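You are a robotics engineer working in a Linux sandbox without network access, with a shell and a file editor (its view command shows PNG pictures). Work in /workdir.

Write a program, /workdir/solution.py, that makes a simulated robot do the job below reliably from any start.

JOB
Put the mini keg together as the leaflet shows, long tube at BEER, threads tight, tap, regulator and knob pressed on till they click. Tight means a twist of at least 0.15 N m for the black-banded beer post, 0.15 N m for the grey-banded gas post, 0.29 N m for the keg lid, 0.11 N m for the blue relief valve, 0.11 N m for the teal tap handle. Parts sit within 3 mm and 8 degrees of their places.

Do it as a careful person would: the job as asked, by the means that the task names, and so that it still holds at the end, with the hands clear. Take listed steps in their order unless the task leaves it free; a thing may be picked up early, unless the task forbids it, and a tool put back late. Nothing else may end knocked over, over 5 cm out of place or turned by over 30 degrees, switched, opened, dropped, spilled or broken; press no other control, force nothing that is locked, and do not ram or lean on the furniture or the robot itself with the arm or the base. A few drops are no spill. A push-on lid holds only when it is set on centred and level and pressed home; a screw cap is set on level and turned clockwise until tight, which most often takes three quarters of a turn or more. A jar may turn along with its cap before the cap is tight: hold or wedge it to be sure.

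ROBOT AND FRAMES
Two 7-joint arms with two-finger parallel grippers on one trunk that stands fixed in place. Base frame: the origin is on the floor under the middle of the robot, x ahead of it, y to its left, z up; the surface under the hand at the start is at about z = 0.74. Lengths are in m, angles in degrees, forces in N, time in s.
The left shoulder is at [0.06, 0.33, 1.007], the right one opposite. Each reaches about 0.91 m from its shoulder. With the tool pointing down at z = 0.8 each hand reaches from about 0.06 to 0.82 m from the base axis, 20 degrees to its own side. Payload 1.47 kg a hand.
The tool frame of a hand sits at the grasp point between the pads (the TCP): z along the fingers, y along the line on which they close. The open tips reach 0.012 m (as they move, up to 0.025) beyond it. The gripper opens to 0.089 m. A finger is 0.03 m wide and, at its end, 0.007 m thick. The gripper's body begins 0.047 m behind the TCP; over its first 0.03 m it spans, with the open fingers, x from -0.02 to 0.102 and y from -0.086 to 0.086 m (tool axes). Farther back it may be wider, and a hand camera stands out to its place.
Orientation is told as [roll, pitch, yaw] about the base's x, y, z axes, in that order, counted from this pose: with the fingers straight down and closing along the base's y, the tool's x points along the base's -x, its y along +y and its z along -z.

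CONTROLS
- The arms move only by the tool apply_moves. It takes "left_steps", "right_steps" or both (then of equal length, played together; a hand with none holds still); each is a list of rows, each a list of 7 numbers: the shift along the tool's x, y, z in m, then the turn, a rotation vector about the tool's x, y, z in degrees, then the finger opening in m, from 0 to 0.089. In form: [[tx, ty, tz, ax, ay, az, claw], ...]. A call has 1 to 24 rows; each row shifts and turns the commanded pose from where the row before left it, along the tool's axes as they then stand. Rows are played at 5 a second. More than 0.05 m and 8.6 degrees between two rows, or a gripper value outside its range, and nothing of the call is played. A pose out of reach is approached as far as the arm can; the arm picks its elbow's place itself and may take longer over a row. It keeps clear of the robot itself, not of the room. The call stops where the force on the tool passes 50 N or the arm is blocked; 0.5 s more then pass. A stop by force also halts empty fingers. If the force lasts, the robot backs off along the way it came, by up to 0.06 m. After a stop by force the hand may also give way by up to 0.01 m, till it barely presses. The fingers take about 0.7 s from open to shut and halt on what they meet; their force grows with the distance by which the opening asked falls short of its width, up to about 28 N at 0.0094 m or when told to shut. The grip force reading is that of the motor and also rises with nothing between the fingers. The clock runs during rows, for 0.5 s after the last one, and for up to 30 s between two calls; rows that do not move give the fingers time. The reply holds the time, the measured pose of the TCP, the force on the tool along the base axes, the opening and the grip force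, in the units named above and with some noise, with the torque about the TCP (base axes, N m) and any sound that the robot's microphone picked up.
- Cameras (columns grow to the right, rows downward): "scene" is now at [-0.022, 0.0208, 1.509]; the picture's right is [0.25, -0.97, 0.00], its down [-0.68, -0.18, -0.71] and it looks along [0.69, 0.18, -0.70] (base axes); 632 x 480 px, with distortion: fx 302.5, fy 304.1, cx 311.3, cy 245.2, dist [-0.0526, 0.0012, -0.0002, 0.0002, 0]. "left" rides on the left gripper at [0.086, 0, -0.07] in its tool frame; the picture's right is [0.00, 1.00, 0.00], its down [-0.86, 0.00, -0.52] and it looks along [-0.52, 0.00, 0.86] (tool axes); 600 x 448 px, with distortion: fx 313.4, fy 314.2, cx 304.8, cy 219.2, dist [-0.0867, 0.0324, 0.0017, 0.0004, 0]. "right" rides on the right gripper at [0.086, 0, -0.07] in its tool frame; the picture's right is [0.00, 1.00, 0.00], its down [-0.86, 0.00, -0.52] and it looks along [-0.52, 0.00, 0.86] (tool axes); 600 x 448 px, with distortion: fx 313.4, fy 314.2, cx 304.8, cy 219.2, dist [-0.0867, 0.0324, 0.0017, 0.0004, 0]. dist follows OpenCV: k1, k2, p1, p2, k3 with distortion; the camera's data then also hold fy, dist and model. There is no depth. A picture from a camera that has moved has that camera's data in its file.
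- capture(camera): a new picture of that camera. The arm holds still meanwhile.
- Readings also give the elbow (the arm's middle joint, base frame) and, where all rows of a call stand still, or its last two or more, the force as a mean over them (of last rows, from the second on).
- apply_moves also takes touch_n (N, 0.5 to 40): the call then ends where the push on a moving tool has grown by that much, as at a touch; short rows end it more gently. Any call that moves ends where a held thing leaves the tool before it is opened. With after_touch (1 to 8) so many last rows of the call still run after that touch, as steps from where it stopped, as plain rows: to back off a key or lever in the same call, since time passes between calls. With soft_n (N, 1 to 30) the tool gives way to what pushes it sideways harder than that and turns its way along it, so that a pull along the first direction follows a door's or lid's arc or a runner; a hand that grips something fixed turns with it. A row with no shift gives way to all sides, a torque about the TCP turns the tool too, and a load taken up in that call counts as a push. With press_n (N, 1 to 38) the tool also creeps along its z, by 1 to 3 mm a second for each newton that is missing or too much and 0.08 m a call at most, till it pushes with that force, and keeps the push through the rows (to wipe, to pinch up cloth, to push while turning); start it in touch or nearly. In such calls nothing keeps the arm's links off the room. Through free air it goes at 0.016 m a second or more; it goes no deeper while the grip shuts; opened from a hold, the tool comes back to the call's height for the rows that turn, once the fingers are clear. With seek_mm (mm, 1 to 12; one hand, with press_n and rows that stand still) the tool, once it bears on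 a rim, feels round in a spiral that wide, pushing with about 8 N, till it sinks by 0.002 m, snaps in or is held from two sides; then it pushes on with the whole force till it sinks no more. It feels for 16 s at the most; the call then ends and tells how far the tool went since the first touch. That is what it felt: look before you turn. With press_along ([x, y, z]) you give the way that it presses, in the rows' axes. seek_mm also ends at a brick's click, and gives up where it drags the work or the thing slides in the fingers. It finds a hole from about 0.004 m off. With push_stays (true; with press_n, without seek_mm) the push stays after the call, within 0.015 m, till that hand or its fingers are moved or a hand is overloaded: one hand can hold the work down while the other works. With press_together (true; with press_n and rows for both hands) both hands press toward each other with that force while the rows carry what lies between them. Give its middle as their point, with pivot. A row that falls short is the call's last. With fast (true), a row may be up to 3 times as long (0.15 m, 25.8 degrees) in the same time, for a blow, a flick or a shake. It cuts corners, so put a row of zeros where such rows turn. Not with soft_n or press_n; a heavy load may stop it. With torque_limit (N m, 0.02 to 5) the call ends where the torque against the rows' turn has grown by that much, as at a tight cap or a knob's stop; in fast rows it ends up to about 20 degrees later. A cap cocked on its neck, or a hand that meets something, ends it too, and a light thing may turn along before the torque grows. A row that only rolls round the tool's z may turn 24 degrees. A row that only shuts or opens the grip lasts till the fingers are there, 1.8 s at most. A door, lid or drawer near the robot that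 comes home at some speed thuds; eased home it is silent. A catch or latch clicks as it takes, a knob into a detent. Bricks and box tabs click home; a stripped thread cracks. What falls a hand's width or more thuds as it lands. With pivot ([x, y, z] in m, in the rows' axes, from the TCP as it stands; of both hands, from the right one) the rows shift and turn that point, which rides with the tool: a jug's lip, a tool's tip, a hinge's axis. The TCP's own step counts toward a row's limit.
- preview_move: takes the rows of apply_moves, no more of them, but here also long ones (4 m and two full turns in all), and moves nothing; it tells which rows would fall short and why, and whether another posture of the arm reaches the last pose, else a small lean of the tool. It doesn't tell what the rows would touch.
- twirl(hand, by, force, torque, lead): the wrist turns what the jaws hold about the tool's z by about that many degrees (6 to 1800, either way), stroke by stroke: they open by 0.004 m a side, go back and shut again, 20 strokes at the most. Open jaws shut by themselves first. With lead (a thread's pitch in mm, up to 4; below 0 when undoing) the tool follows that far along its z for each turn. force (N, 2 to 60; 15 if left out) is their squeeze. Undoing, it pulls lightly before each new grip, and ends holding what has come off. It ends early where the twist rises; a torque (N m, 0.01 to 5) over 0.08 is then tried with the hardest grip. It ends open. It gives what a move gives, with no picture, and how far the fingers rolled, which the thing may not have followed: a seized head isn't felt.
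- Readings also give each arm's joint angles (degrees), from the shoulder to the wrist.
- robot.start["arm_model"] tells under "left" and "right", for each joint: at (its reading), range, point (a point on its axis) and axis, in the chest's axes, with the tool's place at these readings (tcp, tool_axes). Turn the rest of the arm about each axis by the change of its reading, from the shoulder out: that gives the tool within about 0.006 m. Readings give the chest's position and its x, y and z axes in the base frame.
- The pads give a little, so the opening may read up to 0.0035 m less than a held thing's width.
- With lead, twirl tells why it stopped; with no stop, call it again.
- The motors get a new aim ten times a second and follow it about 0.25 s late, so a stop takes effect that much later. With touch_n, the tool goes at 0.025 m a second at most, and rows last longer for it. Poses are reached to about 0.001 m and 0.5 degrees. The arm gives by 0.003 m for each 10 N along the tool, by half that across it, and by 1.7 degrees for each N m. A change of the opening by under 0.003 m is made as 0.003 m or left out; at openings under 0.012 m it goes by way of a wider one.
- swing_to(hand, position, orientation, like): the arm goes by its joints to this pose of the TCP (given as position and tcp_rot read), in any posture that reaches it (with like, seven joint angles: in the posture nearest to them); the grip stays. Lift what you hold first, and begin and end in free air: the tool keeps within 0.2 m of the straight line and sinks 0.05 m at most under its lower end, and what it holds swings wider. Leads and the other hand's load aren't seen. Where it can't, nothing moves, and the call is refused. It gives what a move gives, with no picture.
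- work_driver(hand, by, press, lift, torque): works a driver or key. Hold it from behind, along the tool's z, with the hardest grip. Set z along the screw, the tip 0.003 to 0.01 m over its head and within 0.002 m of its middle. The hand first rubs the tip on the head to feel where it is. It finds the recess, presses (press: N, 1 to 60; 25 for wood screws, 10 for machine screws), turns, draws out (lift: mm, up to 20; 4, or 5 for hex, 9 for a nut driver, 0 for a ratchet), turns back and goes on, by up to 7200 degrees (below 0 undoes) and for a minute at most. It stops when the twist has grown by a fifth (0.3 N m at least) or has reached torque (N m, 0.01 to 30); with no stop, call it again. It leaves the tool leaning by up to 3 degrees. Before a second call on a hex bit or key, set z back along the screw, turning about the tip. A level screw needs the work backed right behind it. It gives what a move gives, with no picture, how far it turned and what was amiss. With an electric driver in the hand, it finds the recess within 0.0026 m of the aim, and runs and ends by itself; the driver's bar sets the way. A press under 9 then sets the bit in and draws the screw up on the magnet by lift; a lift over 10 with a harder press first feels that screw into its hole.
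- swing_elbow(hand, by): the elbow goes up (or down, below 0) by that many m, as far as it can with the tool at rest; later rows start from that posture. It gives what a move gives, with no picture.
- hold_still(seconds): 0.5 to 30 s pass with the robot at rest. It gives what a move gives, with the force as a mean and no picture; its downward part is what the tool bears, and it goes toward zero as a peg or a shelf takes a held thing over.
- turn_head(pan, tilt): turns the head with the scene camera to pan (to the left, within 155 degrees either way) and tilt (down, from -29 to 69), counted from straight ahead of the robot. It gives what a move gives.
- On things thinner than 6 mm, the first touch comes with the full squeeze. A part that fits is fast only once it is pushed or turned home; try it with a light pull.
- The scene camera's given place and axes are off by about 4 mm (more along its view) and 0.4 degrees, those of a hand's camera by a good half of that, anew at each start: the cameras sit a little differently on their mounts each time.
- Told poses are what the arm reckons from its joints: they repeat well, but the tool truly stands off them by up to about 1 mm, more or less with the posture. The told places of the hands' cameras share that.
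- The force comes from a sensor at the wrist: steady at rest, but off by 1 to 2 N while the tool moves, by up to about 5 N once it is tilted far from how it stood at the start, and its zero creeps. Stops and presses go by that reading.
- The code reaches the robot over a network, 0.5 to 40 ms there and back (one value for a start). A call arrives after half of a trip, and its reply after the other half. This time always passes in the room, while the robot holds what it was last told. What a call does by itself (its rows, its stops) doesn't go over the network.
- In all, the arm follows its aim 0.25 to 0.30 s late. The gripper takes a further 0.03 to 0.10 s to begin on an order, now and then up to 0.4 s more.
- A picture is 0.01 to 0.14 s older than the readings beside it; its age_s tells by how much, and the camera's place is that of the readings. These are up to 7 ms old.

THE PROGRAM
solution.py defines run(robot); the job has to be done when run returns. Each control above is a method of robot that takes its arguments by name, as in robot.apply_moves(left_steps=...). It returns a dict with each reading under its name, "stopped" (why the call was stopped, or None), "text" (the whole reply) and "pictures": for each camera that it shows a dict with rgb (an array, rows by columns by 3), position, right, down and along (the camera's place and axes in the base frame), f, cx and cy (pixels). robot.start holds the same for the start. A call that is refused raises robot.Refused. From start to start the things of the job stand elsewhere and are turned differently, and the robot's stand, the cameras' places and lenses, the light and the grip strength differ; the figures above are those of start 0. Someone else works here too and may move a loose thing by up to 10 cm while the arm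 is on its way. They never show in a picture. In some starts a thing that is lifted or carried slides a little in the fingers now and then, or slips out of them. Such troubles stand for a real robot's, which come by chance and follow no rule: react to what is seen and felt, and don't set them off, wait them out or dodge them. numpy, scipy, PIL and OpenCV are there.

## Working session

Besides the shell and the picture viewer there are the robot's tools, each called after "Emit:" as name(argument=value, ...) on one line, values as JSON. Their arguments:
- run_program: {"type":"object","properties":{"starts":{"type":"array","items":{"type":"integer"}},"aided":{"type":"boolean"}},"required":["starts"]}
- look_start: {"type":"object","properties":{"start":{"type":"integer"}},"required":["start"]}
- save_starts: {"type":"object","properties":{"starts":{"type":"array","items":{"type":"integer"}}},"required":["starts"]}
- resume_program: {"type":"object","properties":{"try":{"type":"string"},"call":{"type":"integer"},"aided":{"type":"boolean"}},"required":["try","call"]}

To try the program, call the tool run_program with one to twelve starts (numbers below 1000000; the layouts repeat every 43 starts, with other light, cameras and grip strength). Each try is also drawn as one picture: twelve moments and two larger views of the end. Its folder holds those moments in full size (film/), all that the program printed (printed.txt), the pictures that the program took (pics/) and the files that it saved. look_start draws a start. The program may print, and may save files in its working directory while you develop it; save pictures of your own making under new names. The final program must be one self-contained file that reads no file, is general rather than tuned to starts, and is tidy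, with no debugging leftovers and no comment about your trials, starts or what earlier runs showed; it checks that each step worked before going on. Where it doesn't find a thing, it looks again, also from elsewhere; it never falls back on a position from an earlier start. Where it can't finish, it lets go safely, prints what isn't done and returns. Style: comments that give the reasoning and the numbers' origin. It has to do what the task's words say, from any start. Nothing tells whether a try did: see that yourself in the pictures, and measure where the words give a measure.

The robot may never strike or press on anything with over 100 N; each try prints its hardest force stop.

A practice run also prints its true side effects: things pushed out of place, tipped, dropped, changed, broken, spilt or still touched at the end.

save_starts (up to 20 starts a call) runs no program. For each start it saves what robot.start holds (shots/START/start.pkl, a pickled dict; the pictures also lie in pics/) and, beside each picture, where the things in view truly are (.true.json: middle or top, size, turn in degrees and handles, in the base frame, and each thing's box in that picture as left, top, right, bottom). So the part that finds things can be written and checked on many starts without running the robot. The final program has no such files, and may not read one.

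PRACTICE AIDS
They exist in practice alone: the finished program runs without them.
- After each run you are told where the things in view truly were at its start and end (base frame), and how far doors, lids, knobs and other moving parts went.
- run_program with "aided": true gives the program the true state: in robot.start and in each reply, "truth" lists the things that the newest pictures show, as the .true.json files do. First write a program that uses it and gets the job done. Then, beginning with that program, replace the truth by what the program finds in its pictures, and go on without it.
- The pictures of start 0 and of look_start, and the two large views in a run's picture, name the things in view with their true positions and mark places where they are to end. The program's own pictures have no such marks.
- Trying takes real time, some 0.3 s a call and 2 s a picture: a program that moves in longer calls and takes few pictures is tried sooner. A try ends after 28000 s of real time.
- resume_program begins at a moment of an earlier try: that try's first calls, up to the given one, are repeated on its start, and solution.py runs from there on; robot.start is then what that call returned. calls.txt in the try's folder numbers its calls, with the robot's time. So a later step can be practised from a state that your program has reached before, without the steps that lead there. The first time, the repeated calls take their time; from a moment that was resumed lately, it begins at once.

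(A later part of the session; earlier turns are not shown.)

```bash
cd /workdir && cat src/f_plan.py
```

```text
# ---------------------------------------------------------------------------------------------- planning

# How far from where it stood the keg may be slid. At 5 cm it would be out of place, and tightening can add 7 mm.
LEEWAYS = (0.026, 0.038)
Move = namedtuple("Move", "cost arm hold piece pick goal place")


class Room:
    """What stands on the table, and the choice of grips and poses among it."""

    def __init__(self, arms):
        self.arms = arms
        self.keg, self.leaflet = Keg(), Leaflet()
        self.loose = []  # the parts that are not on the keg yet
        self.doubts = set()  # sightings of parts that could then not be fetched
        self.fixtures = []
        self.stand = []
        self.keg_home = None

    def fence(self):
        """Keeps the hands away from what belongs to the bench: the flat valve rest to the
        right of the keg, and the neighbouring kits and their cards, half a metre to each side."""
        self.keg_home = self.keg.site(MIDDLE, TABLE)
        x, y = self.keg_home[:2]
        self.fixtures = [[x - 0.03, y - 0.27, x - 0.03, y - 0.27, 0.025, TABLE + 0.01]]
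        for side, card in ((-1, 0.53), (1, 0.61)):
            self.fixtures += [[x - 0.3, y + side * 0.68, x + 0.4, y + side * 0.68, 0.1, 0.95],
                              [x + 0.27, y + side * card, x + 0.27, y + side * 0.9, 0.1, 1.0]]

    def table(self):
        """Spots all over the free table and the stand, 4 mm apart. The table's front edge is 0.24 before the keg."""
        spots = self.keg_home + mesh(np.arange(-0.232, 0.3, 0.004), around(0.52, 0.004), [0])
        spots = spots[(clearance(spots[:, None] + 0.02 * UP, [*self.keg.columns(), *self.fixtures]) > 0.003)
                      & (self.leaflet.clearance(spots[:, None]) > 0)]
        return np.vstack([spots, spots[clearance(spots[:, None], self.stand) < 0] + (STAND - TABLE) * UP])

    def likely(self, piece):
        """A weight for a sighting: less for a fallen part, and less toward the neighbouring kits and under the leaflet."""
        x, y, _ = piece.middle - self.keg_home
        fallen = 0.6 if piece.kind == "long tube" else 0.9  # any straight edge looks somewhat like that tube
        return (1 if abs(piece.lean) < 5 else fallen) * (1 if x < 0.255 and -0.445 < y < 0.485 else 0.4)

    def doubted(self, piece):
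        """How often such a part was sought in vain before, at about that place and that way round."""
        return sum(other is not piece and other.kind == piece.kind and other.axis @ piece.axis > 0.7
                   and apart(other.middle, piece.middle) < 0.01 + piece.shape.height / 2 for other in self.doubts)

    def posts(self):
        return [piece for piece in self.loose if piece.shape is POST]

    def name_posts(self):
        """The two differ only in their bands: the paler one is the gas post."""
        posts = sorted(self.posts(), key=lambda post: post.pallor)
        for post, kind in zip(posts, ["beer post", "gas post"] if len(posts) > 1 or posts and posts[0].pallor < 0 else ["gas post"]):
            post.kind = kind

    def note_stand(self):
        """The stand shows by what is in it: the long tube at one end, a poppet at the other."""
        feet = np.array([piece.foot for piece in self.loose if TABLE + 0.005 < piece.foot[2] and piece.upright])
        if len(feet) > 1 and not self.stand:
            spans = apart(feet[:, None], feet)
            a, b = feet[list(np.unravel_index(spans.argmax(), spans.shape))]
            if 0.08 < spans.max() < 0.16:
                reach = unit(at_height(b - a, 0)) * (0.152 - spans.max())
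                self.stand = [[*(a - reach)[:2], *(b + reach)[:2], 0.034, STAND]]

    def clearance(self, points, without=None, keg=True):
        """For each set of points, the least distance to anything on the table but that part."""
        parts = [column for piece in self.loose if piece is not without for column in piece.columns()]
        columns = parts + (list(self.keg.columns()) if keg else []) + self.fixtures + self.stand
        return np.minimum(clearance(points, columns), self.leaflet.clearance(points))

    def costs(self, arm, poses, hold, rise, without=None):
        """How awkward each pose is for working on the held part there; infinite where it can't be done."""
        stretch = np.maximum(arm.stretch(poses), arm.stretch(shifted(poses, rise * UP)))
        missed = (abs(wrap(poses[:, None] - arm.misses)) < [0.03, 0.03, 0.12, 25, 8]).all(2).sum(1)
        able = np.flatnonzero(arm.supple(poses) & (stretch <= REACH) & (arm.crossing(poses) < 0.09)
                              & (TILTS[0] < poses[:, 4]) & (poses[:, 4] < TILTS[1]))
        costs = np.full(len(poses), np.inf)
        if len(able):
            sight = CAMERA + (hold.piece.middle - CAMERA) * np.linspace(0, 0.6, 6)[:, None]
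            points = arm.points(poses[able], hold.opening, [sight])
            room = np.where(points[..., 2].min(1) > TABLE, self.clearance(points, without), 0)
            bend, turn = arm.wrist(poses[able])
            costs[able] = (np.where(room > 0.5 * MM, 3 * (1 - room.clip(0, 0.02) / 0.02) ** 2, np.inf)
                           + (turn / 170) ** 4 + (30 - bend).clip(0) / 10 + 15 * (stretch[able] - 0.6).clip(0)
                           + 15 * (0.33 - stretch[able]).clip(0) + 15 * arm.crossing(poses[able]).clip(0) + 6 * missed[able])
        return costs

    def best_pose(self, arm, hold, goal, rise, without=None, prefer=None):
        """The cost of the hand's best pose for the held part being where the goal is, and that pose."""
        poses = hold.choices(goal)
        costs = self.costs(arm, poses, hold, rise, without)
        if prefer == "room to turn":  # a screw's first stroke follows at once, clockwise
            free = np.isfinite(costs) & (wrap(poses[:, 3] - arm.azimuth(poses)) > 15 - WRIST)
            run = np.cumprod([np.roll(free, shift) for shift in range(24)], axis=0).sum(0)
            costs = costs + 2 * (1 - run / 24) ** 2
        elif prefer is not None:
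            costs = costs + abs(wrap(poses[:, 3] - prefer)) / 300
        return costs.min(), poses[costs.argmin()]

    def handling(self, piece, grip, shift=None):
        """The cost, arm, hold and pose to work on something with a nearly upright hand. One that is
        to be shifted is taken with the fingers closing along the shift: so they keep it from tipping."""
        options = []
        for arm in self.arms:
            for hold in (Hold(piece.kind, tilt, grip) for tilt in (0, 5, 10, 20)):
                poses = hold.choices(piece) if shift is None else hold.poses(piece.foot, bearing(shift) + np.array([-90, 90]))
                costs = self.costs(arm, poses, hold, hold.rise)
                if shift is not None:
                    costs[arm.stretch(shifted(poses, shift + hold.rise * UP)) > REACH] = np.inf
                options.append((costs.min() + hold.tilt / 4 + 0.5 * arm.parked, arm, hold, poses[costs.argmin()]))
        return min(options, key=lambda option: option[0])

    def holds(self, piece):
        """The ways to take the part, the plainest first, each with its cost."""
        kind, nosed = piece.kind, piece.nose is not None
        if piece.lying:  # standing it up takes a quarter turn of the hand, so it starts from far to one side
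            lean, roll = piece.attitude
            for tilt, way in mesh([0, -30, 60, -35, 65, 30, -25, 55], [1, -1]):
                width, lowest = GRIPS[kind] if abs(np.sin(np.radians(roll))) > 0.7 else LYING[kind]
                # From the side of its foot, the pads' low corner has to reach on to a slender part's wide end.
                lowest += 19 * (way * tilt > 0 and kind in TOPPLERS)
                yield 1 + abs(tilt) / 60, Hold(kind, tilt, (width, lowest), way * 90 + roll if nosed else None, way * lean)
        elif not piece.upright:
            for tilt in (60, -30):
                yield 2, Hold(kind, tilt, (GRIPS[kind][0], 2), lean=180)
        else:
            for tilt in (0, 5, -5, 10, -10, 15, 20, -20, 25, 30, -30, 35, 40, 45, 50, 55):
                for turn in (0, 180) if nosed else (None,) if kind != "gasket" or abs(tilt) <= 10 else ():
                    yield abs(tilt) / (2 if kind == "gasket" else 15), Hold(kind, tilt, None, turn)  # a tilted pad misses its low wall
            # With the spout or gauge in the way of the fingers, the pin on top can be taken from any side.
            for tilt in (0, 10, -10, 20, 30, 40, 50) if nosed else ():
                for turn in np.arange(0, 360, 15.0):
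                    yield 3 + abs(tilt) / 15, Hold(kind, tilt, PINS[kind], turn)

    def goal(self, step, hold):
        """The part as it rests on its place; one that falls into it, as far down as the fingers can go with it."""
        return self.keg.part(step, step.rest if step.fixing else max(step.rest, step.entry + 1.5 * MM - hold.lowest))

    def clutches(self, piece):
        """The rough ways to take a fallen part or the gasket."""
        shares = (0.5, 0.12, 0.88) if piece.kind == "long tube" else (0.5,)
        for tilt, skew, share in mesh([0, -15, 15, 30, 45, 60], np.arange(0, 360, 15.0), shares) if piece.lying or piece.shape.ring else ():
            clutch = Clutch(piece, tilt, skew, share)
            if clutch.opening < 0.085:  # askew, the part is more likely to spring from the pads
                yield 6 + abs(tilt) / 30 + abs(np.sin(np.radians(2 * skew))), clutch

    def grips(self, piece, holds=None):
        """The holds and arms that get at the part where it is, cheapest first, each with the least that a move with it costs."""
        grips = [(cost + self.best_pose(arm, hold, piece, hold.rise, piece)[0] + 0.3 * arm.parked, arm, hold)
                 for cost, hold in holds or self.holds(piece) for arm in self.arms]
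        return sorted((grip for grip in grips if np.isfinite(grip[0])), key=lambda grip: grip[0])

    def access(self, piece):
        """The least cost of getting at a part."""
        grips = self.grips(piece) or self.grips(piece, self.clutches(piece))
        return grips[0][0] if grips else np.inf

    def move(self, piece, grips, target):
        """The best of these grips to take the part to a target, which is its step or a stop on the table; None if none does."""
        best = None
        for cost, arm, hold in grips:
            if best and cost >= best.cost:
                continue
            goal, rise, prefer = target, 0.04, None
            if isinstance(target, Step):
                goal, prefer = self.goal(target, hold), "room to turn" if target.fixing == "screw" else None
                rise = max(target.entry + 0.015 - goal.foot[2], hold.clear)
            elif goal.lying and not piece.lying:  # the fingers reach lower than it does; it falls the last few millimetres
                goal = goal.moved(np.eye(3), (0.018 if piece.kind in TOPPLERS and not piece.upright else 0.009) * UP)
            placing, place = self.best_pose(arm, hold, goal, rise, piece, prefer)
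            if cost + placing < (best.cost if best else np.inf):
                best = Move(cost + placing, arm, hold, piece, None, goal if isinstance(target, Step) else target, place)
        return best and best._replace(pick=self.best_pose(best.arm, best.hold, piece, best.hold.rise, piece, best.place[3])[1])

    def free_spots(self, piece):
        """Places on the table's near half, roomiest first, where a part can be put down."""
        spots = self.keg_home + mesh(np.arange(-0.17, 0.03, 0.02), around(0.3, 0.02), [0])
        room = self.clearance(spots[:, None] + 0.015 * UP, piece) - 0.1 * abs(spots[:, 1])
        room[apart(spots, piece.foot) < 0.05 * piece.upright] = -1
        found = []
        while len(found) < 5 and room.max() > piece.shape.radius:
            found.append(spots[room.argmax()])
            room[apart(spots, found[-1]) < 0.08] = -1
        return found

    def stops(self, piece, upright):
        """The part as it could be put down on its way: upright or lying."""
        attitude = STANDING if upright else piece.attitude if piece.lying else FALLEN[piece.kind][0]
        for spot in self.free_spots(piece):
            headings = np.arange(0, 360, 45.0) if piece.kind in NOSES or not upright else [0]
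            for stop in (Piece.at(piece.kind, np.append(spot, heading), attitude) for heading in headings):
                if self.clearance(stop.points()[None], piece)[0] > 0.004:
                    yield stop

    def plan(self, piece, step):
        """The next move for a part, or None. One that could not be taken as it was seen may lean on something; so the rough way is tried in turn."""
        if self.doubted(piece) % 2 or piece.shape.ring and piece.foot[2] > STAND:
            return self.rough_plan(piece, step) or self.neat_plan(piece, step)
        return self.neat_plan(piece, step) or self.rough_plan(piece, step)

    def neat_plan(self, piece, step):
        """The move onto the keg, or else to a stop from where that is easier."""
        grips = self.grips(piece)
        best = self.move(piece, grips, step) if piece.upright or piece.kind in TOPPLERS else None
        if best and best.cost < 9:
            return best
        for upright in (True,) if piece.upright else (False,) if piece.kind in TOPPLERS else (True, False):
            best = self.detour(piece, grips, upright, step, best)
            if best:
                break
        return best

    def rough_plan(self, piece, step):
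        return self.detour(piece, self.grips(piece, self.clutches(piece))[:12], piece.upright, step)

    def detour(self, piece, grips, upright, step, best=None):
        """The move to the stop from which the part goes on most easily, unless the best one so far is better."""
        firsts = filter(None, (self.move(piece, grips, stop) for stop in self.stops(piece, upright)))
        for first in sorted(firsts, key=lambda move: move.cost)[:12 if upright else None]:
            stop = first.goal
            second = self.move(stop, self.grips(stop), step if upright or piece.kind in TOPPLERS else Piece.at(stop.kind, stop.place, STANDING))
            total = first.cost + 3 + (second.cost if second else 20)
            if total < (best.cost if best else np.inf) and (second or not piece.upright):
                best = first._replace(cost=total)
                if second and second.cost < 5:
                    break
        return best

    def room_for(self, piece):
        """The slide of the keg, within its leeway and over free table, after which a hand gets at the
        part best; with the arm, hold and pose that take the keg by its neck or lid. None if none helps."""
        start, best, least = self.keg.place, None, self.access(piece) + 3
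        neck, width = Piece("lid", self.keg.site(MIDDLE, DECK)), 2 * (NECK if self.keg.tops[MIDDLE][0] is NECK else SHAPES["lid"]).radius
        outline = self.keg.site(MIDDLE, TABLE + 0.005) + 0.102 * level(np.arange(0, 360, 5.0))
        gap = min(self.clearance(outline[None], keg=False)[0], 0.004)
        for leeway, way in mesh(LEEWAYS, np.arange(0, 360, 30.0)):
            shift = at_height(self.keg_home + leeway * level(way) - start, 0)
            if np.linalg.norm(shift) > 0.008 and self.clearance(outline + shift * np.linspace(0.2, 1, 5)[:, None, None], keg=False).min() >= gap:
                cost, *handling = self.handling(neck, (width / MM, 8), shift)
                self.keg.place = start + shift
                cost = cost / 4 + 150 * leeway + self.access(piece)
                self.keg.place = start
                if cost < least:
                    best, least = (shift, *handling), cost
        return best

    def clearing(self, piece):
        """The move that takes a neighbour out of a part's way, or None."""
        loose = self.loose
        for other in sorted(loose, key=lambda other: apart(other.middle, piece.middle))[1:4]:
            self.loose = [one for one in loose if one is not other]
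            helps, self.loose = np.isfinite(self.access(piece)), loose
            if helps and other.place[2] < TABLE + 0.005:
                grips = self.grips(other)
                moves = list(filter(None, (self.move(other, grips, stop) for stop in self.stops(other, other.upright))))
                if moves:
                    return min(moves, key=lambda move: move.cost)
        return None

    def swing(self, arm, hold, foot, through=None):
        """The widest range of headings, highest first, over which the hand can turn the part on its axis."""
        headings = arm.azimuth(foot) + around(160, 10)
        free = np.isfinite(self.costs(arm, hold.poses(foot, headings), hold, hold.clear))
        edges = np.flatnonzero(np.diff([0, *free, 0])).reshape(-1, 2)
        ranges = [(headings[end - 1], headings[first]) for first, end in edges]
        if through is not None:
            ranges = [(high, low) for high, low in ranges if low - 10 <= through <= high + 10] or [(through, through)]
        return max(ranges, key=lambda pair: pair[0] - pair[1], default=(0, 0))

    def turner(self, kind, foot, arm=None, hold=None):
        """The arm and the hold that turn a part on the keg in the fewest strokes, the present ones if they are nearly as good."""
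        def cost(pair):
            high, low = self.swing(*pair, foot)
            return 360 / max(high - low - 40, 1) + abs(pair[1].tilt) / 4 + 0.6 * (pair[1] is not hold) + 0.6 * (pair[0] is not arm)
        fresh = [(other, Hold(kind, tilt)) for other in self.arms for tilt in (0, 5, 10, 15, 20)]
        return min(fresh + ([(arm, hold)] if hold else []), key=cost)
```

```bash
cd /workdir && sed -n 1,300p src/g_job.py
```

```text
# ---------------------------------------------------------------------------------------------- the work

# Where the camera looks, ahead of the keg and to the arm's side of it: first, and if a part is missing then.
SWEEPS = [((0.15, 0.13), (0.13, 0.34), (-0.01, 0.34), (-0.04, 0.1)), ((0.22, 0.02), (0.2, 0.25), (0.03, 0.46), (-0.13, 0.2))]
# Offsets at which a tube's or poppet's tip tries its hole, which takes it from about 1 mm off.
PECKS = np.vstack([np.zeros(3), 1.4 * MM * level(np.arange(0, 360, 60.0)), 2.7 * MM * level(np.arange(0, 360, 30.0))])


class Job:
    def __init__(self, robot):
        self.robot = robot
        self.arms = [Arm(robot, "right"), Arm(robot, "left")]
        self.room = Room(self.arms)
        self.keg = self.room.keg
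        self.steps = list(STEPS)  # those still to do
        self.move = None  # the latest one in which a part was taken
        self.offered = None  # the part that is due, once it has been lowered onto its place

    def run(self):
        self.insist(self.first_look)
        while self.steps:
            self.do(self.steps[0])
            self.keg.add(self.steps.pop(0))
            self.room.loose = [piece for piece in self.room.loose if any(step.kind == piece.kind for step in self.steps)]
        for arm in self.arms:
            self.insist(self.park, arm)

    def insist(self, action, *arguments):
        """Gives a move or a look that is cut short two more tries."""
        for _ in range(2):
            try:
                return action(*arguments)
            except Mishap as mishap:
                print(mishap)
                self.let_go()
        return action(*arguments)

    def do(self, step):
        """Works at a step until it has felt right and the part is seen on its place."""
        seated = self.offered = None
        for arm in self.arms:
            arm.clicked = False
        for _ in range(10):
            try:
                firm = self.finish(step, seated) if seated else self.mount(step)
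            except Mishap as mishap:
                print(f"{step.kind}: {mishap}")
                self.let_go()
                firm = False
            again, seated = seated is not None, self.insist(self.inspect, step)
            if firm and seated and (seated.foot[2] < step.home + 0.004 or again and step.fixing):
                return
            if not seated or again and not firm:
                self.insist(self.survey)
                if step.kind not in self.missing() and not (firm and self.doubtful(step)):
                    seated = None
                elif firm:  # it is nowhere else, so it is where it was felt
                    return
        raise Mishap("too many tries")

    def doubtful(self, step):
        return all(piece.score < 0.25 for piece in self.room.loose if piece.kind == step.kind)

    # ------------------------------------------------------------------ getting about

    def fly(self, arm, goal, claw=0.0):
        """Goes up, across at the lowest height that leaves 25 mm to everything, and down. Where the wrist would not
        follow on the straight way, the hand crosses nearly upright. The fingers take their new opening once they are up."""
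        arm.sort_joints()
        start, goal = arm.pose, goal.copy()
        goal[3] = arm.azimuth(goal) + wrap(goal[3] - arm.azimuth(goal))
        load, most = [arm.held.points()] if arm.held else [], -1
        pending = list(self.offered.columns()) if self.offered and not arm.held else []
        for height in max(start[2], goal[2]) + np.arange(0, 0.45, 0.015):
            corners = [shifted(pose, (height - pose[2]) * UP) for pose in (start, goal)]
            if not arm.supple(arm.within_reach(through(corners, 0.02, 4))).all():
                corners[1:1] = [np.append(pose[:4], np.clip(pose[4], -8, 8)) for pose in corners]
            points = arm.points(arm.within_reach(through(corners, 0.02, 8)), max(arm.gap, claw), load)
            room = min(self.room.clearance(points).min(), clearance(points, pending).min(), points[..., 2].min() - TABLE)
            if room > most:
                most, best = room, corners
            if room > 0.025 or height > 1.25:
                break
        path = arm.within_reach(through([start, *best, goal], *((0.04, 8.0) if arm.held else (0.07, 18.0))))
        claws = np.where(np.maximum.accumulate(path[:, 2]) < best[0][2] - 0.003, arm.claw, claw)
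        if arm.play(path, claws, fast=not arm.held, free=True):
            raise arm.missed(goal, "the arm was stopped on its way")
        if np.linalg.norm(arm.position - path[-1, :3]) > 0.005 or abs(arm.pose - path[-1])[3:].max() > 3:
            arm.call("swing_elbow", hand=arm.side, by=0.3)
            arm.line(path[-1], settle=2, free=True)
            if np.linalg.norm(arm.position - path[-1, :3]) > 0.005:
                raise arm.missed(goal, "the arm fell short")

    def park(self, arm):
        if not arm.parked:
            self.fly(arm, arm.home)
            arm.parked = True

    def travel(self, arm, goal, claw=0.0):
        for other in self.arms:
            if other is not arm:
                self.park(other)
        self.fly(arm, goal, claw)

    def rise(self, arm, height):
        """Goes straight up, as far as the arm reaches."""
        goal = shifted(arm.pose, height * UP)
        while arm.stretch(goal) > REACH + 0.005 and goal[2] > arm.position[2] + 0.01:
            goal[2] -= 0.005
        arm.line(goal, stride=0.02, free=True)

    def let_go(self):
        """Puts a carried part back where it came from, and opens and lifts the hands."""
        for arm in self.arms:
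            if arm.held:
                with suppress(Mishap):
                    self.put_back(self.move)
            if arm.held:  # it cannot be carried there, so it is set down on whatever is under it
                with suppress(Mishap):
                    arm.lower(arm.position[2] - TABLE, 4, 0.01)
                arm.held = None
            if not arm.parked:
                arm.stay(1, claw=max(arm.claw, arm.gap + 0.012))
                self.rise(arm, 0.04)

    # ------------------------------------------------------------------ looking round

    def find_keg(self):
        """Spots the keg and the leaflet with the head, well enough to steer clear of them."""
        for arm in self.arms:
            self.park(arm)
        self.robot.turn_head(pan=0, tilt=50)
        scene = View(self.robot.capture(camera="scene")["pictures"]["scene"])
        if self.keg.spot(scene) < 0.3:
            raise Mishap("the keg was not seen")
        return scene

    def first_look(self):
        """Each hand looks at the keg from three sides, which also tells how its camera sits, and over its half of the table."""
        self.room.leaflet.fit([self.find_keg()], self.keg.place + [0.22, 0, 0], 0.08, 14)
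        seen_at, close_ups, views = self.keg.place.copy(), [], []
        for arm in self.arms:
            target, close = self.keg.site(MIDDLE, DECK + 0.012), []
            for turn, tilt, height in ((-100, 0, 0.2), (100, 0, 0.2), (0, 20, 0.17)):
                self.travel(arm, arm.viewpoint(target, arm.azimuth(target) + turn, tilt, height))
                close.append(arm.look())
            self.keg.fit(close, 0.018, 9)
            wide = self.sweep(arm, SWEEPS[0])
            arm.mount = self.keg.calibrate(close, finger_tip(wide))
            arm.cast = self.keg.cast(close)
            for view in close + wide:
                view.remount(arm.mount)
                view.cast = arm.cast
            close_ups += close
            views += close + wide
        self.keg.learn(close_ups)
        # The head sees the leaflet off by as much as the keg.
        self.room.leaflet.fit(views, self.room.leaflet.place + (self.keg.place - seen_at) * [1, 1, 0], 0.008, 2)
        self.room.fence()
        self.take_stock(views)

    def sweep(self, arm, targets):
        """Pictures of the arm's half of the table."""
        views = []
        for ahead, aside in targets:
            self.travel(arm, arm.viewpoint(self.keg.site(MIDDLE, TABLE) + [ahead, aside * arm.sign, 0], 0.0, 22.0, 0.38))
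            views.append(arm.look())
        return views

    def missing(self):
        wanted = [step.kind for step in self.steps]
        for piece in self.room.loose:
            wanted.remove(piece.kind)
        return wanted

    def survey(self):
        """Looks over the table anew. If the part that is due is not seen, or only where it was sought in vain, it
        looks from other places too, and then on top of the keg, where steel on steel makes every sighting doubtful."""
        views, kind, room = [], self.steps[0].kind, self.room
        for targets in SWEEPS:
            for arm in sorted(self.arms, key=lambda arm: arm.parked):
                views += self.sweep(arm, targets)
            self.take_stock(views)
            doubted = [piece for piece in room.loose if piece.kind == kind and room.doubted(piece)]
            if kind not in self.missing() and not doubted:
                return
        views.append(self.view_keg(arm))
        spots = self.keg.deck(0 if kind == "gasket" else min(SHAPES[kind].radius - 0.002, 0.013))
        found = [pair for attitude in (STANDING, *FALLEN[kind]) for pair in sightings(views, self.keg, kind, spots, attitude)]
        score, piece = max(found, key=lambda pair: pair[0], default=(0, None))
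        if score > 0.2 and (kind in self.missing() or not room.doubted(piece)):
            piece.score = 0.0
            room.loose = [other for other in room.loose if kind in self.missing() or other is not doubted[0]] + [piece]

    def take_stock(self, views):
        """Finds the parts that are still loose, upright or fallen over."""
        wanted = [step.kind for step in self.steps]
        spots, found, known = self.room.table(), [], self.room.posts()
        taken = occupied(views, self.keg, spots)
        for kind in dict.fromkeys(wanted):
            found += sightings(views, self.keg, kind, spots * [1, 1, 0] + IN_STAND[kind] * UP if kind in IN_STAND else spots, STANDING)
            for attitude in FALLEN[kind]:
                found += sightings(views, self.keg, kind, taken, attitude)
        for score, piece in found:
            piece.score = score * self.room.likely(piece)
        self.found = [(piece.score, piece) for _, piece in found]
        self.room.loose = share_out([(piece.score / (1 + bool(self.room.doubted(piece))), piece) for _, piece in found if piece.score > 0.14], wanted)
        if "gas post" in wanted:
            for post in self.room.posts():
                post.pallor = pallor(views, self.keg, post) + sum(old.pallor for old in known if apart(old.middle, post.middle) < 0.015)
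            self.room.name_posts()
        self.room.note_stand()

    def view_keg(self, arm, aslant=False):
        """Looks down on the keg and finds its place anew; with the head first if it is not near where it was."""
        for least in (0.8, 0.6):
            target, height = self.keg.site(MIDDLE, DECK + 0.03), 0.2 + (arm.held.shape.height if arm.held else 0)
            self.travel(arm, arm.viewpoint(target, *((arm.azimuth(target) - 140 * arm.sign, -12.0, 0.15) if aslant else (0.0, 20.0, height))))
            view = arm.look()
            if arm.held:
                view.hide(arm.load.points())
            if self.keg.follow(view, 0.045, 30, least):
                return view
            self.find_keg()
        raise Mishap("the keg was not found again")

    def inspect(self, step):
        """The part as it is seen on its place on the keg, or None."""
        view = self.view_keg(min(self.arms, key=lambda arm: arm.parked), aslant=step.kind == "gasket")
        if step.kind == "gasket":
            return gasket_on(view, self.keg, step)
        return part_on(view, self.keg, step) if self.offered else None

    # ------------------------------------------------------------------ taking and putting down

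    def fetch(self, step):
        """Picks the part up, by way of the table if no one grip serves both ends."""
        for _ in range(8):
            pieces = [piece for piece in self.room.loose if piece.kind == step.kind]
            if not pieces:
                raise Mishap("it was not found")
            self.room.doubts.add(pieces[0])  # until it is in the hand
            move = self.room.plan(pieces[0], step) or self.make_room(pieces[0])
            if move and self.approach(move.arm, move.hold, move.pick, move.piece):
                self.take(move)
                if move.goal.foot[2] > TABLE + 0.031:
                    return move
                self.put_down(move)
                if isinstance(move.hold, Clutch):
                    self.survey()
        raise Mishap("it could not be fetched")

    def make_room(self, piece):
        """Slides the keg away from a part that no hand gets at, or else gives the move that takes a neighbour away."""
        slide = self.room.room_for(piece)
        if not slide:
            move = self.room.clearing(piece)
            if not move:
                raise Mishap("no hand gets at it")
            return move
        shift, arm, hold, pose = slide
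        self.travel(arm, shifted(pose, hold.rise * UP), hold.opening)
        self.descend(arm, hold, pose)
        self.grasp(arm, hold.width)
        # The hand takes some 10 N of the keg's weight. It lags behind its aim under that load, which is made up for.
        start, goal = arm.position, arm.position + shift
        arm.line(shifted(arm.pose, 0.006 * UP), 0.002)
        for _ in range(2):
            arm.line(shifted(arm.pose, at_height(goal - arm.position, 0)), 0.004, settle=1)
            if arm.position[2] > start[2] + 0.006:  # it tips
                break
        self.keg.place = self.keg.place + at_height(arm.position - start, 0)
        arm.line(np.append(at_height(arm.position, start[2]), arm.pose[3:]), 0.002, settle=1)
        self.release(arm, hold)
        self.view_keg(arm)
        return None

    def approach(self, arm, hold, pose, piece):
        """Looks at the part from just over it and lowers the open fingers round it.
        Tells False instead if it stands elsewhere than planned for."""
        self.travel(arm, shifted(pose, hold.rise * UP), hold.opening)
        view = arm.look()
        found = self.confirm(view, piece)
        if not found:
            raise arm.missed(pose, "it is no longer where it was")
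        if piece.kind == "gas post" and piece in self.room.loose:
            piece.pallor += pallor([view], self.keg, found)
            self.room.name_posts()
            if piece.kind != "gas post":
                return False
        turned, moved = wrap(found.heading - piece.heading) * (piece.lying or piece.nose is not None), apart(found.middle, piece.middle)
        before, piece.foot, piece.axis, piece.nose = piece.attitude, found.foot, found.axis, found.nose
        if moved > 0.005 or abs(turned) > 10 or not np.allclose(found.attitude, before, atol=10):
            return False
        heading = arm.pose[3] + turned
        # The fingers may come to rest on a rim or a neighbour and still reach a lying part's middle.
        self.descend(arm, hold, hold.poses(piece.foot, np.array([heading]), hold.tilt - pose[4])[0], 0.005 if piece.lying else 0.002)
        return True
```

```bash
cd /workdir && sed -n 301,600p src/g_job.py; cat src/z_dev.py
```

```text
    def confirm(self, view, piece):
        """The part as a close picture shows it, or None. From afar it can look much the same another way round."""
        score, found = refit([view], self.keg, piece, 0.008, 12)
        # The paint tells little where a spout hides the body, or where the lid's top mirrors the wood.
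        if not found.lying and (view.hide_nose(found) or piece.kind == "lid"):
            found.foot, fit = locate(view, found.shape, piece.foot, 0.008, piece.axis)
            score = max(score, fit / 2)
        if piece in self.room.loose and not (piece.upright and piece.kind in IN_STAND):
            least, spots = max(1.15 * score, 0.2), piece.place[:3] + square_grid(0.004, 0.004)
            for attitude in {STANDING, *FALLEN[piece.kind], *[HEADLONG] * (piece.kind in STUBBY or piece.shape is POST)}:
                for other, otherwise in sightings([view], self.keg, piece.kind, spots, attitude):
                    if other > least:
                        least, score, found = other, other, otherwise
            found = way_up(view, found) if piece.kind in STUBBY and not found.lying else found
        return found if score > 0.12 else None

    def descend(self, arm, hold, pose, short=0.002):
        pose[3] = arm.pose[3] + wrap(pose[3] - arm.pose[3])
        above = shifted(pose, (hold.rise - 0.01) * UP)
        if arm.play(between(arm.pose, above, 0.005, 5) + between(above, pose, 0.005, 5) + [pose], touch_n=5, free=True):
            if arm.position[2] > pose[2] + short:
                raise arm.missed(pose, "the fingers met something on the way down")

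    def grasp(self, arm, width, claw=0.0):
        arm.stay(1, claw=claw)
        if not arm.grips(width):
            raise arm.missed(arm.pose, f"the fingers shut to {arm.gap / MM:.0f} mm")

    def take(self, move):
        arm, hold, self.move, self.offered = move.arm, move.hold, move, None
        self.grasp(arm, hold.width)
        arm.held = hold.draw_in(move.piece.moved(arm.axes.T, -arm.axes.T @ arm.position))
        self.room.loose.remove(move.piece)
        self.room.doubts.discard(move.piece)
        self.rise(arm, 0.035)

    def put_down(self, move):
        arm = move.arm
        self.fly(arm, shifted(move.place, 0.03 * UP))
        # The sensor is off by up to 2 N as the arm sets out, so the light touch is kept for the last of the way.
        if not arm.lower(0.024, 6, 0.004):
            arm.lower(0.018, 2.5)
        load = arm.load
        stop = Piece.at(load.kind, np.array([*load.middle[:2], move.goal.place[2], load.heading]), move.goal.attitude)
        stop.pallor = move.piece.pallor
        self.room.loose.insert(0, stop)
        self.release(arm, move.hold)

    def put_back(self, move):
        """Puts the carried part down where it came from, unless that was on the keg or the hand, as it now holds it, does not get there."""
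        upright = move.piece.kind not in TOPPLERS and move.piece.upright
        stops = [*[move.piece] * int(move.piece.place[2] < STAND + 0.01), *self.room.stops(move.piece, upright)]
        moves = (self.room.move(move.piece, [(0, move.arm, move.hold)], stop) for stop in stops)
        self.put_down(next(filter(None, moves), move._replace(goal=move.piece, place=move.pick)))

    def release(self, arm, hold):
        arm.held = None
        arm.stay(1, claw=hold.opening - 0.004)
        self.rise(arm, hold.rise)

    # ------------------------------------------------------------------ onto the keg

    def mount(self, step):
        """Fetches the part, sets it on and makes it fast. Tells whether that felt right."""
        move = self.fetch(step)
        arm, hold = move.arm, move.hold
        self.seat(arm, hold, step, move.place[3])
        if step.fixing == "screw":
            return self.screw(step, arm.load.foot, arm, hold)
        if step.fixing == "snap":
            arm.press(26)
        self.release(arm, hold)
        return arm.clicked or not step.fixing

    def finish(self, step, piece):
        """Makes a part fast that is already on its place: turns it on, or presses it down with the
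        finger tips, which also feel whether its top is where it belongs."""
        if step.fixing == "screw":
            return self.screw(step, piece.foot)
        if step.kind == "gasket":
            return self.wipe_down(step, piece)
        arm, pose = self.fingertips_over(piece.foot + (piece.shape.height + 0.003) * UP)
        arm.lower(0.037 + piece.foot[2] - step.home, 7)
        arm.press(28 if step.fixing else 10)
        home = abs(arm.position[2] - pose[2] + 0.003 + piece.foot[2] - step.home) < 0.002
        self.rise(arm, 0.03)
        return home and (not step.fixing or any(arm.clicked for arm in self.arms))

    def fingertips_over(self, point, shift=None):
        """Brings shut fingers to 30 mm over the point. Gives the arm and its pose with the tips at that point."""
        cost, arm, _, pose = self.room.handling(Piece("lid", point), (0, 0), shift)
        if np.isinf(cost):
            raise Mishap("there is no room to press on it")
        self.travel(arm, shifted(pose, 0.03 * UP))
        return arm, pose

    def wipe_down(self, step, gasket):
        """The gasket drops the last 14 mm and may stick on the neck. The finger tips press on
        its high side and slide outward till they, 14 mm thick, go down beside the neck."""
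        out = -unit(at_height(gasket.axis, 0))
        if out.any():
            arm, _ = self.fingertips_over(self.keg.site(MIDDLE, step.entry + 0.002) + 0.024 * out, 0.008 * out)
            arm.lower(0.034, 3)
            arm.line(shifted(arm.pose, 0.008 * out), MM, settle=4, press_n=5, press_along=(arm.axes.T @ -UP).tolist())
            self.rise(arm, 0.035)
        return True

    def hover(self, arm, hold, step, heading):
        """Holds the part off to the side of its place as the camera sees it, so that both show."""
        pose = hold.poses(self.keg.site(step.site, step.entry), np.array([heading]))[0]
        sight = unit(hold.piece.foot - CAMERA)
        aside = axes_of(pose) @ np.cross(sight, [0, 1, 0]) * (min(self.keg.tops[step.site][0].radius, 0.023) + max(hold.piece.shape.radius, 0.014))
        if step.kind == "long tube":  # its end has to show against bare steel: behind the port, away from the labels
            aside = 0.022 * level(heading + 90)
            aside *= np.sign(aside @ (self.keg.site(MIDDLE, 0) + 0.07 * level(self.keg.place[2]) - pose[:3]))
        self.fly(arm, shifted(pose, aside + (0.012 + max(0, -aside[2])) * UP))

    def sight(self, arm, hold, step):
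        """Measures the part in the hand and its place on the keg in one picture, so that the camera's errors cancel.
        The place is the mean of what the labels and its own outline tell; None if neither shows where it was."""
        view = arm.look()
        arm.held = hold.piece = in_hand(view, hold)
        view.hide(arm.load.points())
        shape, z = self.keg.tops[step.site]
        feet = [self.keg.site(step.site, z)] if self.keg.follow(view, 0.003, 0) else []
        foot, fit = locate(view, shape, self.keg.site(step.site, z), 0.0014 if feet else 0.0028)
        feet += [foot] * int(fit > 0.25)
        return np.mean(feet, 0) if feet else None

    def seat(self, arm, hold, step, heading):
        """Sets the part on its place, and a threaded one into its thread. After a miss it looks at the
        keg anew, and from the third try on it aims round the place."""
        for attempt, miss in enumerate([np.zeros(3)] * 2 + list(2.5 * MM * level(np.array([0, 180, 90, 270.0]) + heading))):
            if attempt in (1, 4):
                self.view_keg(arm)
            self.hover(arm, hold, step, heading)
            if not arm.grips(hold.width):
                raise Mishap("it has shifted in the fingers")
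            tilt, target = hold.tilt, self.sight(arm, hold, step)
            if abs(hold.tilt - tilt) > 6:  # it has tipped between the pads, and the hand has to tip back as far
                cost, pose = self.room.best_pose(arm, hold, self.room.goal(step, hold), 0.02, prefer=heading)
                if np.isinf(cost):
                    raise Mishap("it has tipped in the fingers")
                heading = pose[3]
                self.hover(arm, hold, step, heading)
                target = self.sight(arm, hold, step)
            if target is None and attempt == 0:
                continue
            target = self.keg.site(step.site, DECK) if target is None else target
            entered = self.set_on(arm, hold, step, target + miss, attempt > 0)
            if entered and (step.fixing != "screw" or self.catch_thread(arm, hold, step)):
                return
            arm.stay(1, claw=0.0)
            if arm.line(shifted(arm.pose, max(step.entry + 0.008 - arm.load.foot[2], 0) * UP), 0.002, touch_n=7):
                arm.held = None
                raise Mishap("it is stuck on its place")
            if entered and step.kind == "gas post":  # the beer post goes over this port too, but its thread does not take
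                self.move.piece.pallor -= 2
                if self.move.piece.pallor < -3:
                    raise Mishap("it seems to be the other post")
        raise Mishap("it would not go on")

    def set_on(self, arm, hold, step, target, wary):
        """Lowers the part until it touches, and tells by the depth whether it went in."""
        heading, goal = arm.pose[3], self.room.goal(step, hold)
        self.offered = goal
        if step.kind in NOSES:
            heading += wrap(hold.heading(goal.nose) - heading)
        rest = goal.foot[2]
        over = hold.poses(at_height(target, step.entry + 0.006), np.array([heading]))[0]
        beside = shifted(over, max(0, arm.pose[2] - over[2]) * UP)
        arm.play(between(arm.pose, beside, 0.02, 7) + between(beside, over, 0.01, 7) + [over], free=True)
        if step.kind in TOPPLERS:
            # A push would tip these in the fingers, so they only peck. Once the tip is in, they go down along their own axis.
            for peck in PECKS:
                arm.play([shifted(arm.pose, (over[2] - 0.003 - arm.pose[2]) * UP)] + [shifted(over, peck - 0.003 * UP)] * 2, free=True)
                if not arm.lower(0.009, 2.5, 1.3 * MM):
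                    axis = arm.load.axis
                    arm.line(shifted(arm.pose, axis * (rest - arm.load.foot[2]) / axis[2]), 0.005, touch_n=8)
                    break
        else:
            # A push slides it in over the chamfers; from farther off it has to feel for the hole.
            arm.lower(step.entry + 0.006 - rest + 0.004, 7)
            if arm.load.foot[2] > rest + 0.003 or (wary and step.fixing == "screw"):
                arm.press(8, seek_mm=4)
        return arm.load.foot[2] < rest + 0.003

    # ------------------------------------------------------------------ threads

    def catch_thread(self, arm, hold, step):
        """Gives the part its first stroke, and tells whether the thread holds it."""
        foot = arm.load.foot
        _, low = self.room.swing(arm, hold, foot, arm.pose[3])
        arm.stay(1, claw=arm.gap - 0.005)
        self.stroke(arm, hold, step, foot, low)
        return arm.pull()

    def regrip(self, step, foot, arm, hold):
        """Changes to the hand and the grip that turn the part best: upright, only the last joint has to move."""
        better, grip = self.room.turner(step.kind, foot, arm, hold)
        if grip is not hold:
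            piece, (heading, _) = Piece(step.kind, foot), self.room.swing(better, grip, foot)
            if hold:
                heading -= (heading - arm.pose[3]) % 60 * ("post" in step.kind)  # onto flats of the hexagon
                self.release(arm, hold)
            if not any(self.approach(better, grip, grip.poses(piece.foot, np.array([heading]))[0], piece) for _ in range(2)):
                raise Mishap("it was not found again on the keg")
            foot[:] = piece.foot
            self.grasp(better, grip.width, grip.width - 0.005)
        return better, grip

    def screw(self, step, foot, arm=None, hold=None):
        """Turns the part clockwise stroke by stroke, fast and with a light grip until the twist rises, and then tight."""
        if arm:
            arm.held = None
        arm, hold = self.regrip(step, foot, arm, hold)
        high, low = self.room.swing(arm, hold, foot, arm.pose[3])
        turned, width = 0.0, arm.gap
        while turned < 2400:
            if arm.pose[3] < low + 40:
                back = high - arm.pose[3]
                back -= back % 60 * ("post" in step.kind)
                if back < 30:
                    raise Mishap("there is no room to turn it")
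                arm.stay(1, claw=width + 0.01)
                headings = arm.pose[3] + np.linspace(0, back, 1 + int(np.ceil(back / 20)))
                arm.play(hold.poses(foot, np.append(headings[1:], [headings[-1]] * 2)), fast=True, free=True)
            self.grasp(arm, width, width - 0.004)
            start = arm.pose[3]
            if self.stroke(arm, hold, step, foot, low) and arm.pose[3] > low + 15 and self.tighten(arm, hold, step, foot, low, width):
                self.release(arm, hold)
                return True
            turned += max(start - arm.pose[3], 30)
        raise Mishap("it does not get tight")

    def stroke(self, arm, hold, step, foot, low):
        """Turns down to that heading, following the thread. Tells whether the twist stopped it:
        0.07 N m is more than a free thread takes and less than the light grip passes on."""
        start, stride = arm.pose[3], 23.5 if abs(hold.tilt) < 2 else 12
        headings = np.linspace(start, low, 1 + max(1, int(np.ceil((start - low) / stride))))[1:]
        feet = foot - np.outer(np.minimum((start - headings) / 360 * step.pitch, max(0, foot[2] - step.home)), UP)
        stopped = arm.play(hold.poses(feet, headings), torque_limit=0.07, fast=True)
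        foot[2] -= min((start - arm.pose[3]) / 360 * step.pitch, max(0, foot[2] - step.home))
        return stopped is not None

    def tighten(self, arm, hold, step, foot, low, width):
        """Turns on with the hardest grip, a few degrees at a time and with the twist read at rest. Tells whether
        it reached 1.3 times what is asked, or, where the pads or the keg slip before that, at least 1.1 times."""
        arm.stay(1, claw=width + 0.008)
        slack, twists = arm.twist(foot), [0.0]
        self.grasp(arm, width)
        while arm.pose[3] > low and max(twists) < 1.3 * step.twist:
            if len(twists) > 7 and max(twists[-7:]) < max(twists[:-7]) + 0.01:
                return max(twists) > 1.1 * step.twist
            turned = arm.pose - [0, 0, 0, 3 if twists[-1] < 0.7 * step.twist else 1, 0]
            arm.play(hold.poses(foot, turned[3:4]))
            twists.append(arm.twist(foot) - slack)
        return max(twists) >= 1.3 * step.twist


def run(robot):
    job = Job(robot)
    try:
        job.run()
    except Mishap as mishap:
        job.let_go()
        print(f"Not finished ({mishap}); left to do:", ", ".join(step.kind for step in job.steps))


# ============================== development only ==============================
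import re, pickle, time, traceback, builtins, os
np.set_printoptions(precision=4, suppress=True, linewidth=200)
NAMES={'long dip tube':'long tube','short dip tube':'short tube','poppet':'poppet','grey-banded gas post':'gas post','black-banded beer post':'beer post','lid gasket':'gasket','keg lid':'lid','blue relief valve':'valve','black beer tap':'tap','grey gas regulator':'regulator','teal tap handle':'handle','yellow pressure knob':'knob'}
class DEV: job=None; n=0; calls=0; t=0; tag=''; truth=None; T={}; log=None; cheat=False; surveys=0; most=5; pressed=False; turned=0
def note(*a):
    if DEV.log is None: DEV.log=open('log.txt','w')
    builtins.print(*a,file=DEV.log,flush=True)
def print(*a): note('!!',*a); builtins.print('t%.0f'%DEV.t,*a)
def truefoot(t):
    n=NAMES[t['name']]; c=np.array(t['centre']); off={'tap':0.016,'regulator':0.0045}.get(n,0)
    return at_height(c-off*level(np.array(t['yaw']-90.)),t['foot_top_z'][0])
class Spy:
    def __init__(s,r): s.r=r; s.start=r.start; s.Refused=r.Refused; s.last=r.start
    def __getattr__(s,name):
        def f(**k):
            out=getattr(s.r,name)(**k); DEV.calls+=1
            if name=='capture':
                c=k['camera']; p=dict(out['pictures'][c]); DEV.n+=1; DEV.truth=out.get('truth'); j=DEV.job
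                a=[a for a in j.arms if a.side==c]
                fr=[f.name for f in traceback.extract_stack()[:-1] if f.name not in('look','f','wrapped')][-1]
                p.update(cam=c,tag=fr+' '+(j.steps[0].kind if j.steps else ''),truth=DEV.truth,call=DEV.calls,read={kk:v for kk,v in {**s.last,**out}.items() if kk not in('pictures','truth')},
                         keg=j.keg.place.copy(),todo=len(j.steps),leaflet=j.room.leaflet.place.copy(),mount=a[0].mount.copy() if a else None,cast=a[0].cast.copy() if a else None,
                         held=a and a[0].held and (a[0].held.kind,a[0].held.foot.copy(),a[0].held.axis.copy(),a[0].held.nose),lowest=j.move and j.move.hold.lowest,
                         loose=[(q.kind,q.foot.copy(),q.axis.copy(),q.nose) for q in j.room.loose],stand=j.room.stand)
                pickle.dump(p,open('p%03d.pkl'%DEV.n,'wb')); note('#%d   pic %03d %s'%(DEV.calls,DEV.n,p['tag']))
                return out
            s.last=out; DEV.t=out['t']; h=k.get('hand') or ('left' if 'left_steps' in k else 'right')
            extra=[l for l in out['text'].split('\n') if not l.startswith(('left','right','chest','head','t:','truth','stopped'))]
            R=Rotation.from_euler('xyz',out[h+'_tcp_rot'],degrees=True).as_matrix()*[-1,1,-1]
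            fr=[f.name for f in traceback.extract_stack()[:-1] if f.name not in('call','send','play','line','stay','f','wrapped')][-1]
            note('#%d t%.1f %s %s n%d'%(DEV.calls,out['t'],h[0],fr if name=='apply_moves' else name,len(k.get(h+'_steps',[]))),','.join('%s=%s'%(kk[:6],np.round(np.array(v,float),2)) for kk,v in k.items() if 'steps' not in kk and kk not in('hand','press_along') and v is not False),
                 '%.4f %.4f %.4f'%tuple(out[h+'_position']),'h%.1f t%.1f'%(wrap(bearing(R[:,1])+90),np.degrees(np.arctan2(R[2,0],-R[2,2]))),'F%.1f,%.1f,%.1f'%tuple(out[h+'_contact_force']),'T%.2f,%.2f,%.2f'%tuple(out[h+'_wrist_torque']) if fr in('tighten','press','stroke') else '','g%.1f/%.0f'%(out[h+'_finger_gap']*1000,out[h+'_gripper_force']),
                 'q3=%.0f q7=%.0f'%(out[h+'_joint angles'][2],out[h+'_joint angles'][6]),re.sub(r' \(\w+ hand\)|stopped in |the force on the tool changed by as much as was asked|; the commanded.*','',out['stopped'] or '')[:110],*[e[:200] for e in extra])
            return out
        return f
def true_pieces(truth):
    return [(Piece(NAMES[t['name']],truefoot(t),UP,level(t['yaw']-90.) if NAMES[t['name']] in NOSES else None),t) for t in truth or [] if t['name'] in NAMES]
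def boxmid(q): return q.middle+(0 if q.nose is None else q.nose*{'tap':0.016,'regulator':0.0045}[q.kind])
def wrap_method(cls,name,after=None,before=None):
    old=getattr(cls,name)
    def wrapped(self,*a,**k):
        if before: before(self,*a)
        r=old(self,*a,**k)
        if after:
            o=after(self,r,*a)
            if o is not None: r=o
        return r
    setattr(cls,name,wrapped)
_look=Arm.look
def look(self):
    v=_look(self); v.truth=DEV.truth; return v
Arm.look=look
def after_stock(job,r,views):
    T={}
    for v in views:
        for p,t in true_pieces(v.truth): T[(p.kind,tuple(t['centre']))]=(p,t)
    want=[s.kind for s in job.steps]; good=[]
    for p,t in T.values():
        if p.kind not in want or (min(apart(p.foot,job.keg.site(s,0)) for s in(BEER,MIDDLE,GAS))<0.01 and t['tilt']<30 and p.foot[2]>0.76): continue
        if t['tilt']>8:
            m=[q for q in job.room.loose if q.kind==p.kind and (not q.upright or t['tilt']<30) and np.linalg.norm(boxmid(q)-t['centre'])<0.007]
            print('LYING',p.kind,t['centre'],t['tilt'],'found' if m else 'MISSED'); good+=m[:1]; continue
        m=[q for q in job.room.loose if q.kind==p.kind and q.upright and np.linalg.norm(q.middle-p.middle)<0.006 and (p.nose is None or p.nose@q.nose>0.96)]
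        if not m and DEV.cheat!=2: print('MISSED',p.kind,(p.foot-job.keg.site(0,0)).round(3))
        good.append(m[0] if m else p)
    if T and DEV.cheat: job.room.loose=good; job.room.stand=[] if DEV.surveys==0 else job.room.stand; job.room.note_stand()
    note('stock',[(q.kind,q.foot.round(3).tolist(),round(q.lean)) for q in job.room.loose],'keg',job.keg.place,'leaflet',job.room.leaflet.place)
_stock=Job.take_stock
def take_stock(job,views):
    if DEV.cheat!=2: _stock(job,views)
    else: job.room.loose=[]
    after_stock(job,None,views)
Job.take_stock=take_stock
def before_survey(job):
    DEV.surveys+=1
    if DEV.surveys>DEV.most: raise RuntimeError('dev stop')
wrap_method(Job,'survey',None,before_survey)
wrap_method(Job,'catch_thread',lambda j,r,*a: note('      CAUGHT',r))
def after_tight(j,r,arm,hold,step,foot,*a): note('      TIGHT',r,step.kind,'%.3f'%arm.twist(foot),'turned %.0f'%DEV.turned)
wrap_method(Job,'tighten',after_tight)
def before_stroke(j,arm,*a): DEV.h0=arm.pose[3]
def after_stroke(j,r,arm,*a): DEV.turned+=DEV.h0-arm.pose[3]
wrap_method(Job,'stroke',after_stroke,before_stroke)
_do=Job.do
def do(job,step):
    DEV.turned=0; DEV.pressed=False
    if DEV.cheat and step.site in getattr(DEV,'skip',[]) and step.kind in ('tap','regulator','handle','knob','valve'): return print('SKIP',step.kind)
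    try: _do(job,step)
    except Skip:
        print('SKIP',step.kind)
        if step.kind in('gas post','beer post','lid','tap','regulator'): DEV.skip=getattr(DEV,'skip',[])+[step.site]
Job.do=do
class Skip(Exception): pass
def before_fetch(job,step):
    if DEV.cheat and not any(p.kind==step.kind for p in job.room.loose): raise Skip
wrap_method(Job,'fetch',None,before_fetch)
_confirm=Job.confirm
def confirm(job,view,piece):
    r=_confirm(job,view,piece)
    if r: return r
    c=[(p,t) for p,t in true_pieces(view.truth) if p.kind==piece.kind]
    near=[p for p,t in c if t['tilt']<5 and apart(p.foot,piece.foot)<0.008]
    if near: print('CONFIRM FAILED',piece.kind)
    if DEV.cheat and near: return near[0]
Job.confirm=confirm
def after_confirm(job,r,view,piece):
    c=[(p,t) for p,t in true_pieces(view.truth) if p.kind==piece.kind]
    if c and r:
        p,t=min(c,key=lambda c:apart(c[0].foot,piece.foot))
        if not piece.upright: return note('      confirm lying',((boxmid(r)-t['centre'])*1000).round(1),'heading %.0f lean %.0f'%(r.heading,r.lean),t['yaw'],t['tilt'])
        note('      confirm err',((r.foot-p.foot)*1000).round(1),'nose',None if p.nose is None else wrap(bearing(r.nose)-bearing(p.nose)).round(),'moved',(apart(p.foot,piece.foot)*1000).round())
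        if apart(r.foot,p.foot)>0.003 or (p.nose is not None and p.nose@r.nose<0.99):
            print('BAD CONFIRM',p.kind)
            if DEV.cheat and t['tilt']<5: return p
wrap_method(Job,'confirm',after_confirm)
def after_plan(room,m,piece,step):
    if not m: return print('no plan',piece.kind,(piece.foot-room.keg.site(0,0)).round(3))
    note('== plan',piece.kind,m.arm.side,'cost %.1f tilt %.0f width %.0f'%(m.cost,m.hold.tilt,(m.hold.width or 0)*1000),'pick',m.pick,'place',m.place)
wrap_method(Room,'plan',after_plan)
def after_set(job,r,arm,hold,step,*a): note('      SET',r,'aim err',(tool_axes(arm.pose[3],0.).T@(DEV.target-arm.load.foot)*1000).round(1)[:2],'foot z %.4f'%arm.load.foot[2])
wrap_method(Job,'set_on',after_set)
def before_sight(job,arm,hold,step): DEV.f0=hold.piece.foot.copy(); DEV.k0=job.keg.place.copy()
def after_sight(job,r,arm,hold,step):
    DEV.target=job.keg.site(step.site,DECK) if r is None else r; e=''
    for p,t in true_pieces(DEV.truth):
        if p.kind==step.kind and np.linalg.norm(np.array(t['centre'])-arm.load.middle)<0.04:
            e='true-believed %s tilt %s'%((tool_axes(arm.pose[3],0.).T@(p.middle-arm.load.middle)*[1000,1000,-1000]).round(1),t['tilt'])
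    note('      sight: in hand moved',((hold.piece.foot-DEV.f0)*1000).round(1),'lean %.1f %.1f'%(hold.tilt-arm.pose[4],np.degrees(hold.piece.axis[1])),'keg moved',((job.keg.place-DEV.k0)*1000).round(1)[:2],'site',None if r is None else ((r-job.keg.site(step.site,r[2]))*1000).round(1)[:2],e)
wrap_method(Job,'sight',after_sight,before_sight)
def after_view(job,r,*a):
    k=[t for t in DEV.truth or [] if t['name']=='mini keg']
    note('      keg',job.keg.place,*(['err',((job.keg.place-k[0]['centre'])*1000).round(1)[:2],'yaw',k[0]['yaw']] if k else []))
wrap_method(Job,'view_keg',after_view)
def after_check(job,r,step):
    e=None
    for p,t in true_pieces(DEV.truth):
        if p.kind==step.kind and apart(p.foot,job.keg.site(step.site,0))<0.03 and p.foot[2]>0.76:
            e=(p.foot-job.keg.site(step.site,step.home))*1000
            note('      TRUE',e.round(1),'tilt',t['tilt'],'yaw',t['yaw'])
            if abs(e[2])>1.6 or t['tilt']>3: (note if step.kind=='gasket' and not DEV.pressed else print)('NOT HOME',step.kind,e.round(1),t['tilt'])
    note('      CHECK',step.kind,r and ((r.foot-job.keg.site(step.site,step.home))*1000).round(1),np.round(getattr(job.keg,'seen',0),2))
    if e is not None and not r: print('NOT SEEN',step.kind)
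wrap_method(Job,'inspect',after_check)
def after_finish(j,r,step,piece): DEV.pressed=True; note('      FINISH',step.kind,r)
wrap_method(Job,'finish',after_finish)
_init=Job.__init__
def init(self,robot): _init(self,robot); DEV.job=self
Job.__init__=init
_run=run
def run(robot):
    t0=time.time(); DEV.cheat=CHEAT
    try: _run(Spy(robot))
    except Exception: note(traceback.format_exc()); builtins.print(traceback.format_exc()[-400:] if 'dev stop' not in traceback.format_exc() else 'dev stop')
    builtins.print('real %.0f cpu %.0f'%(time.time()-t0,time.process_time()))
```

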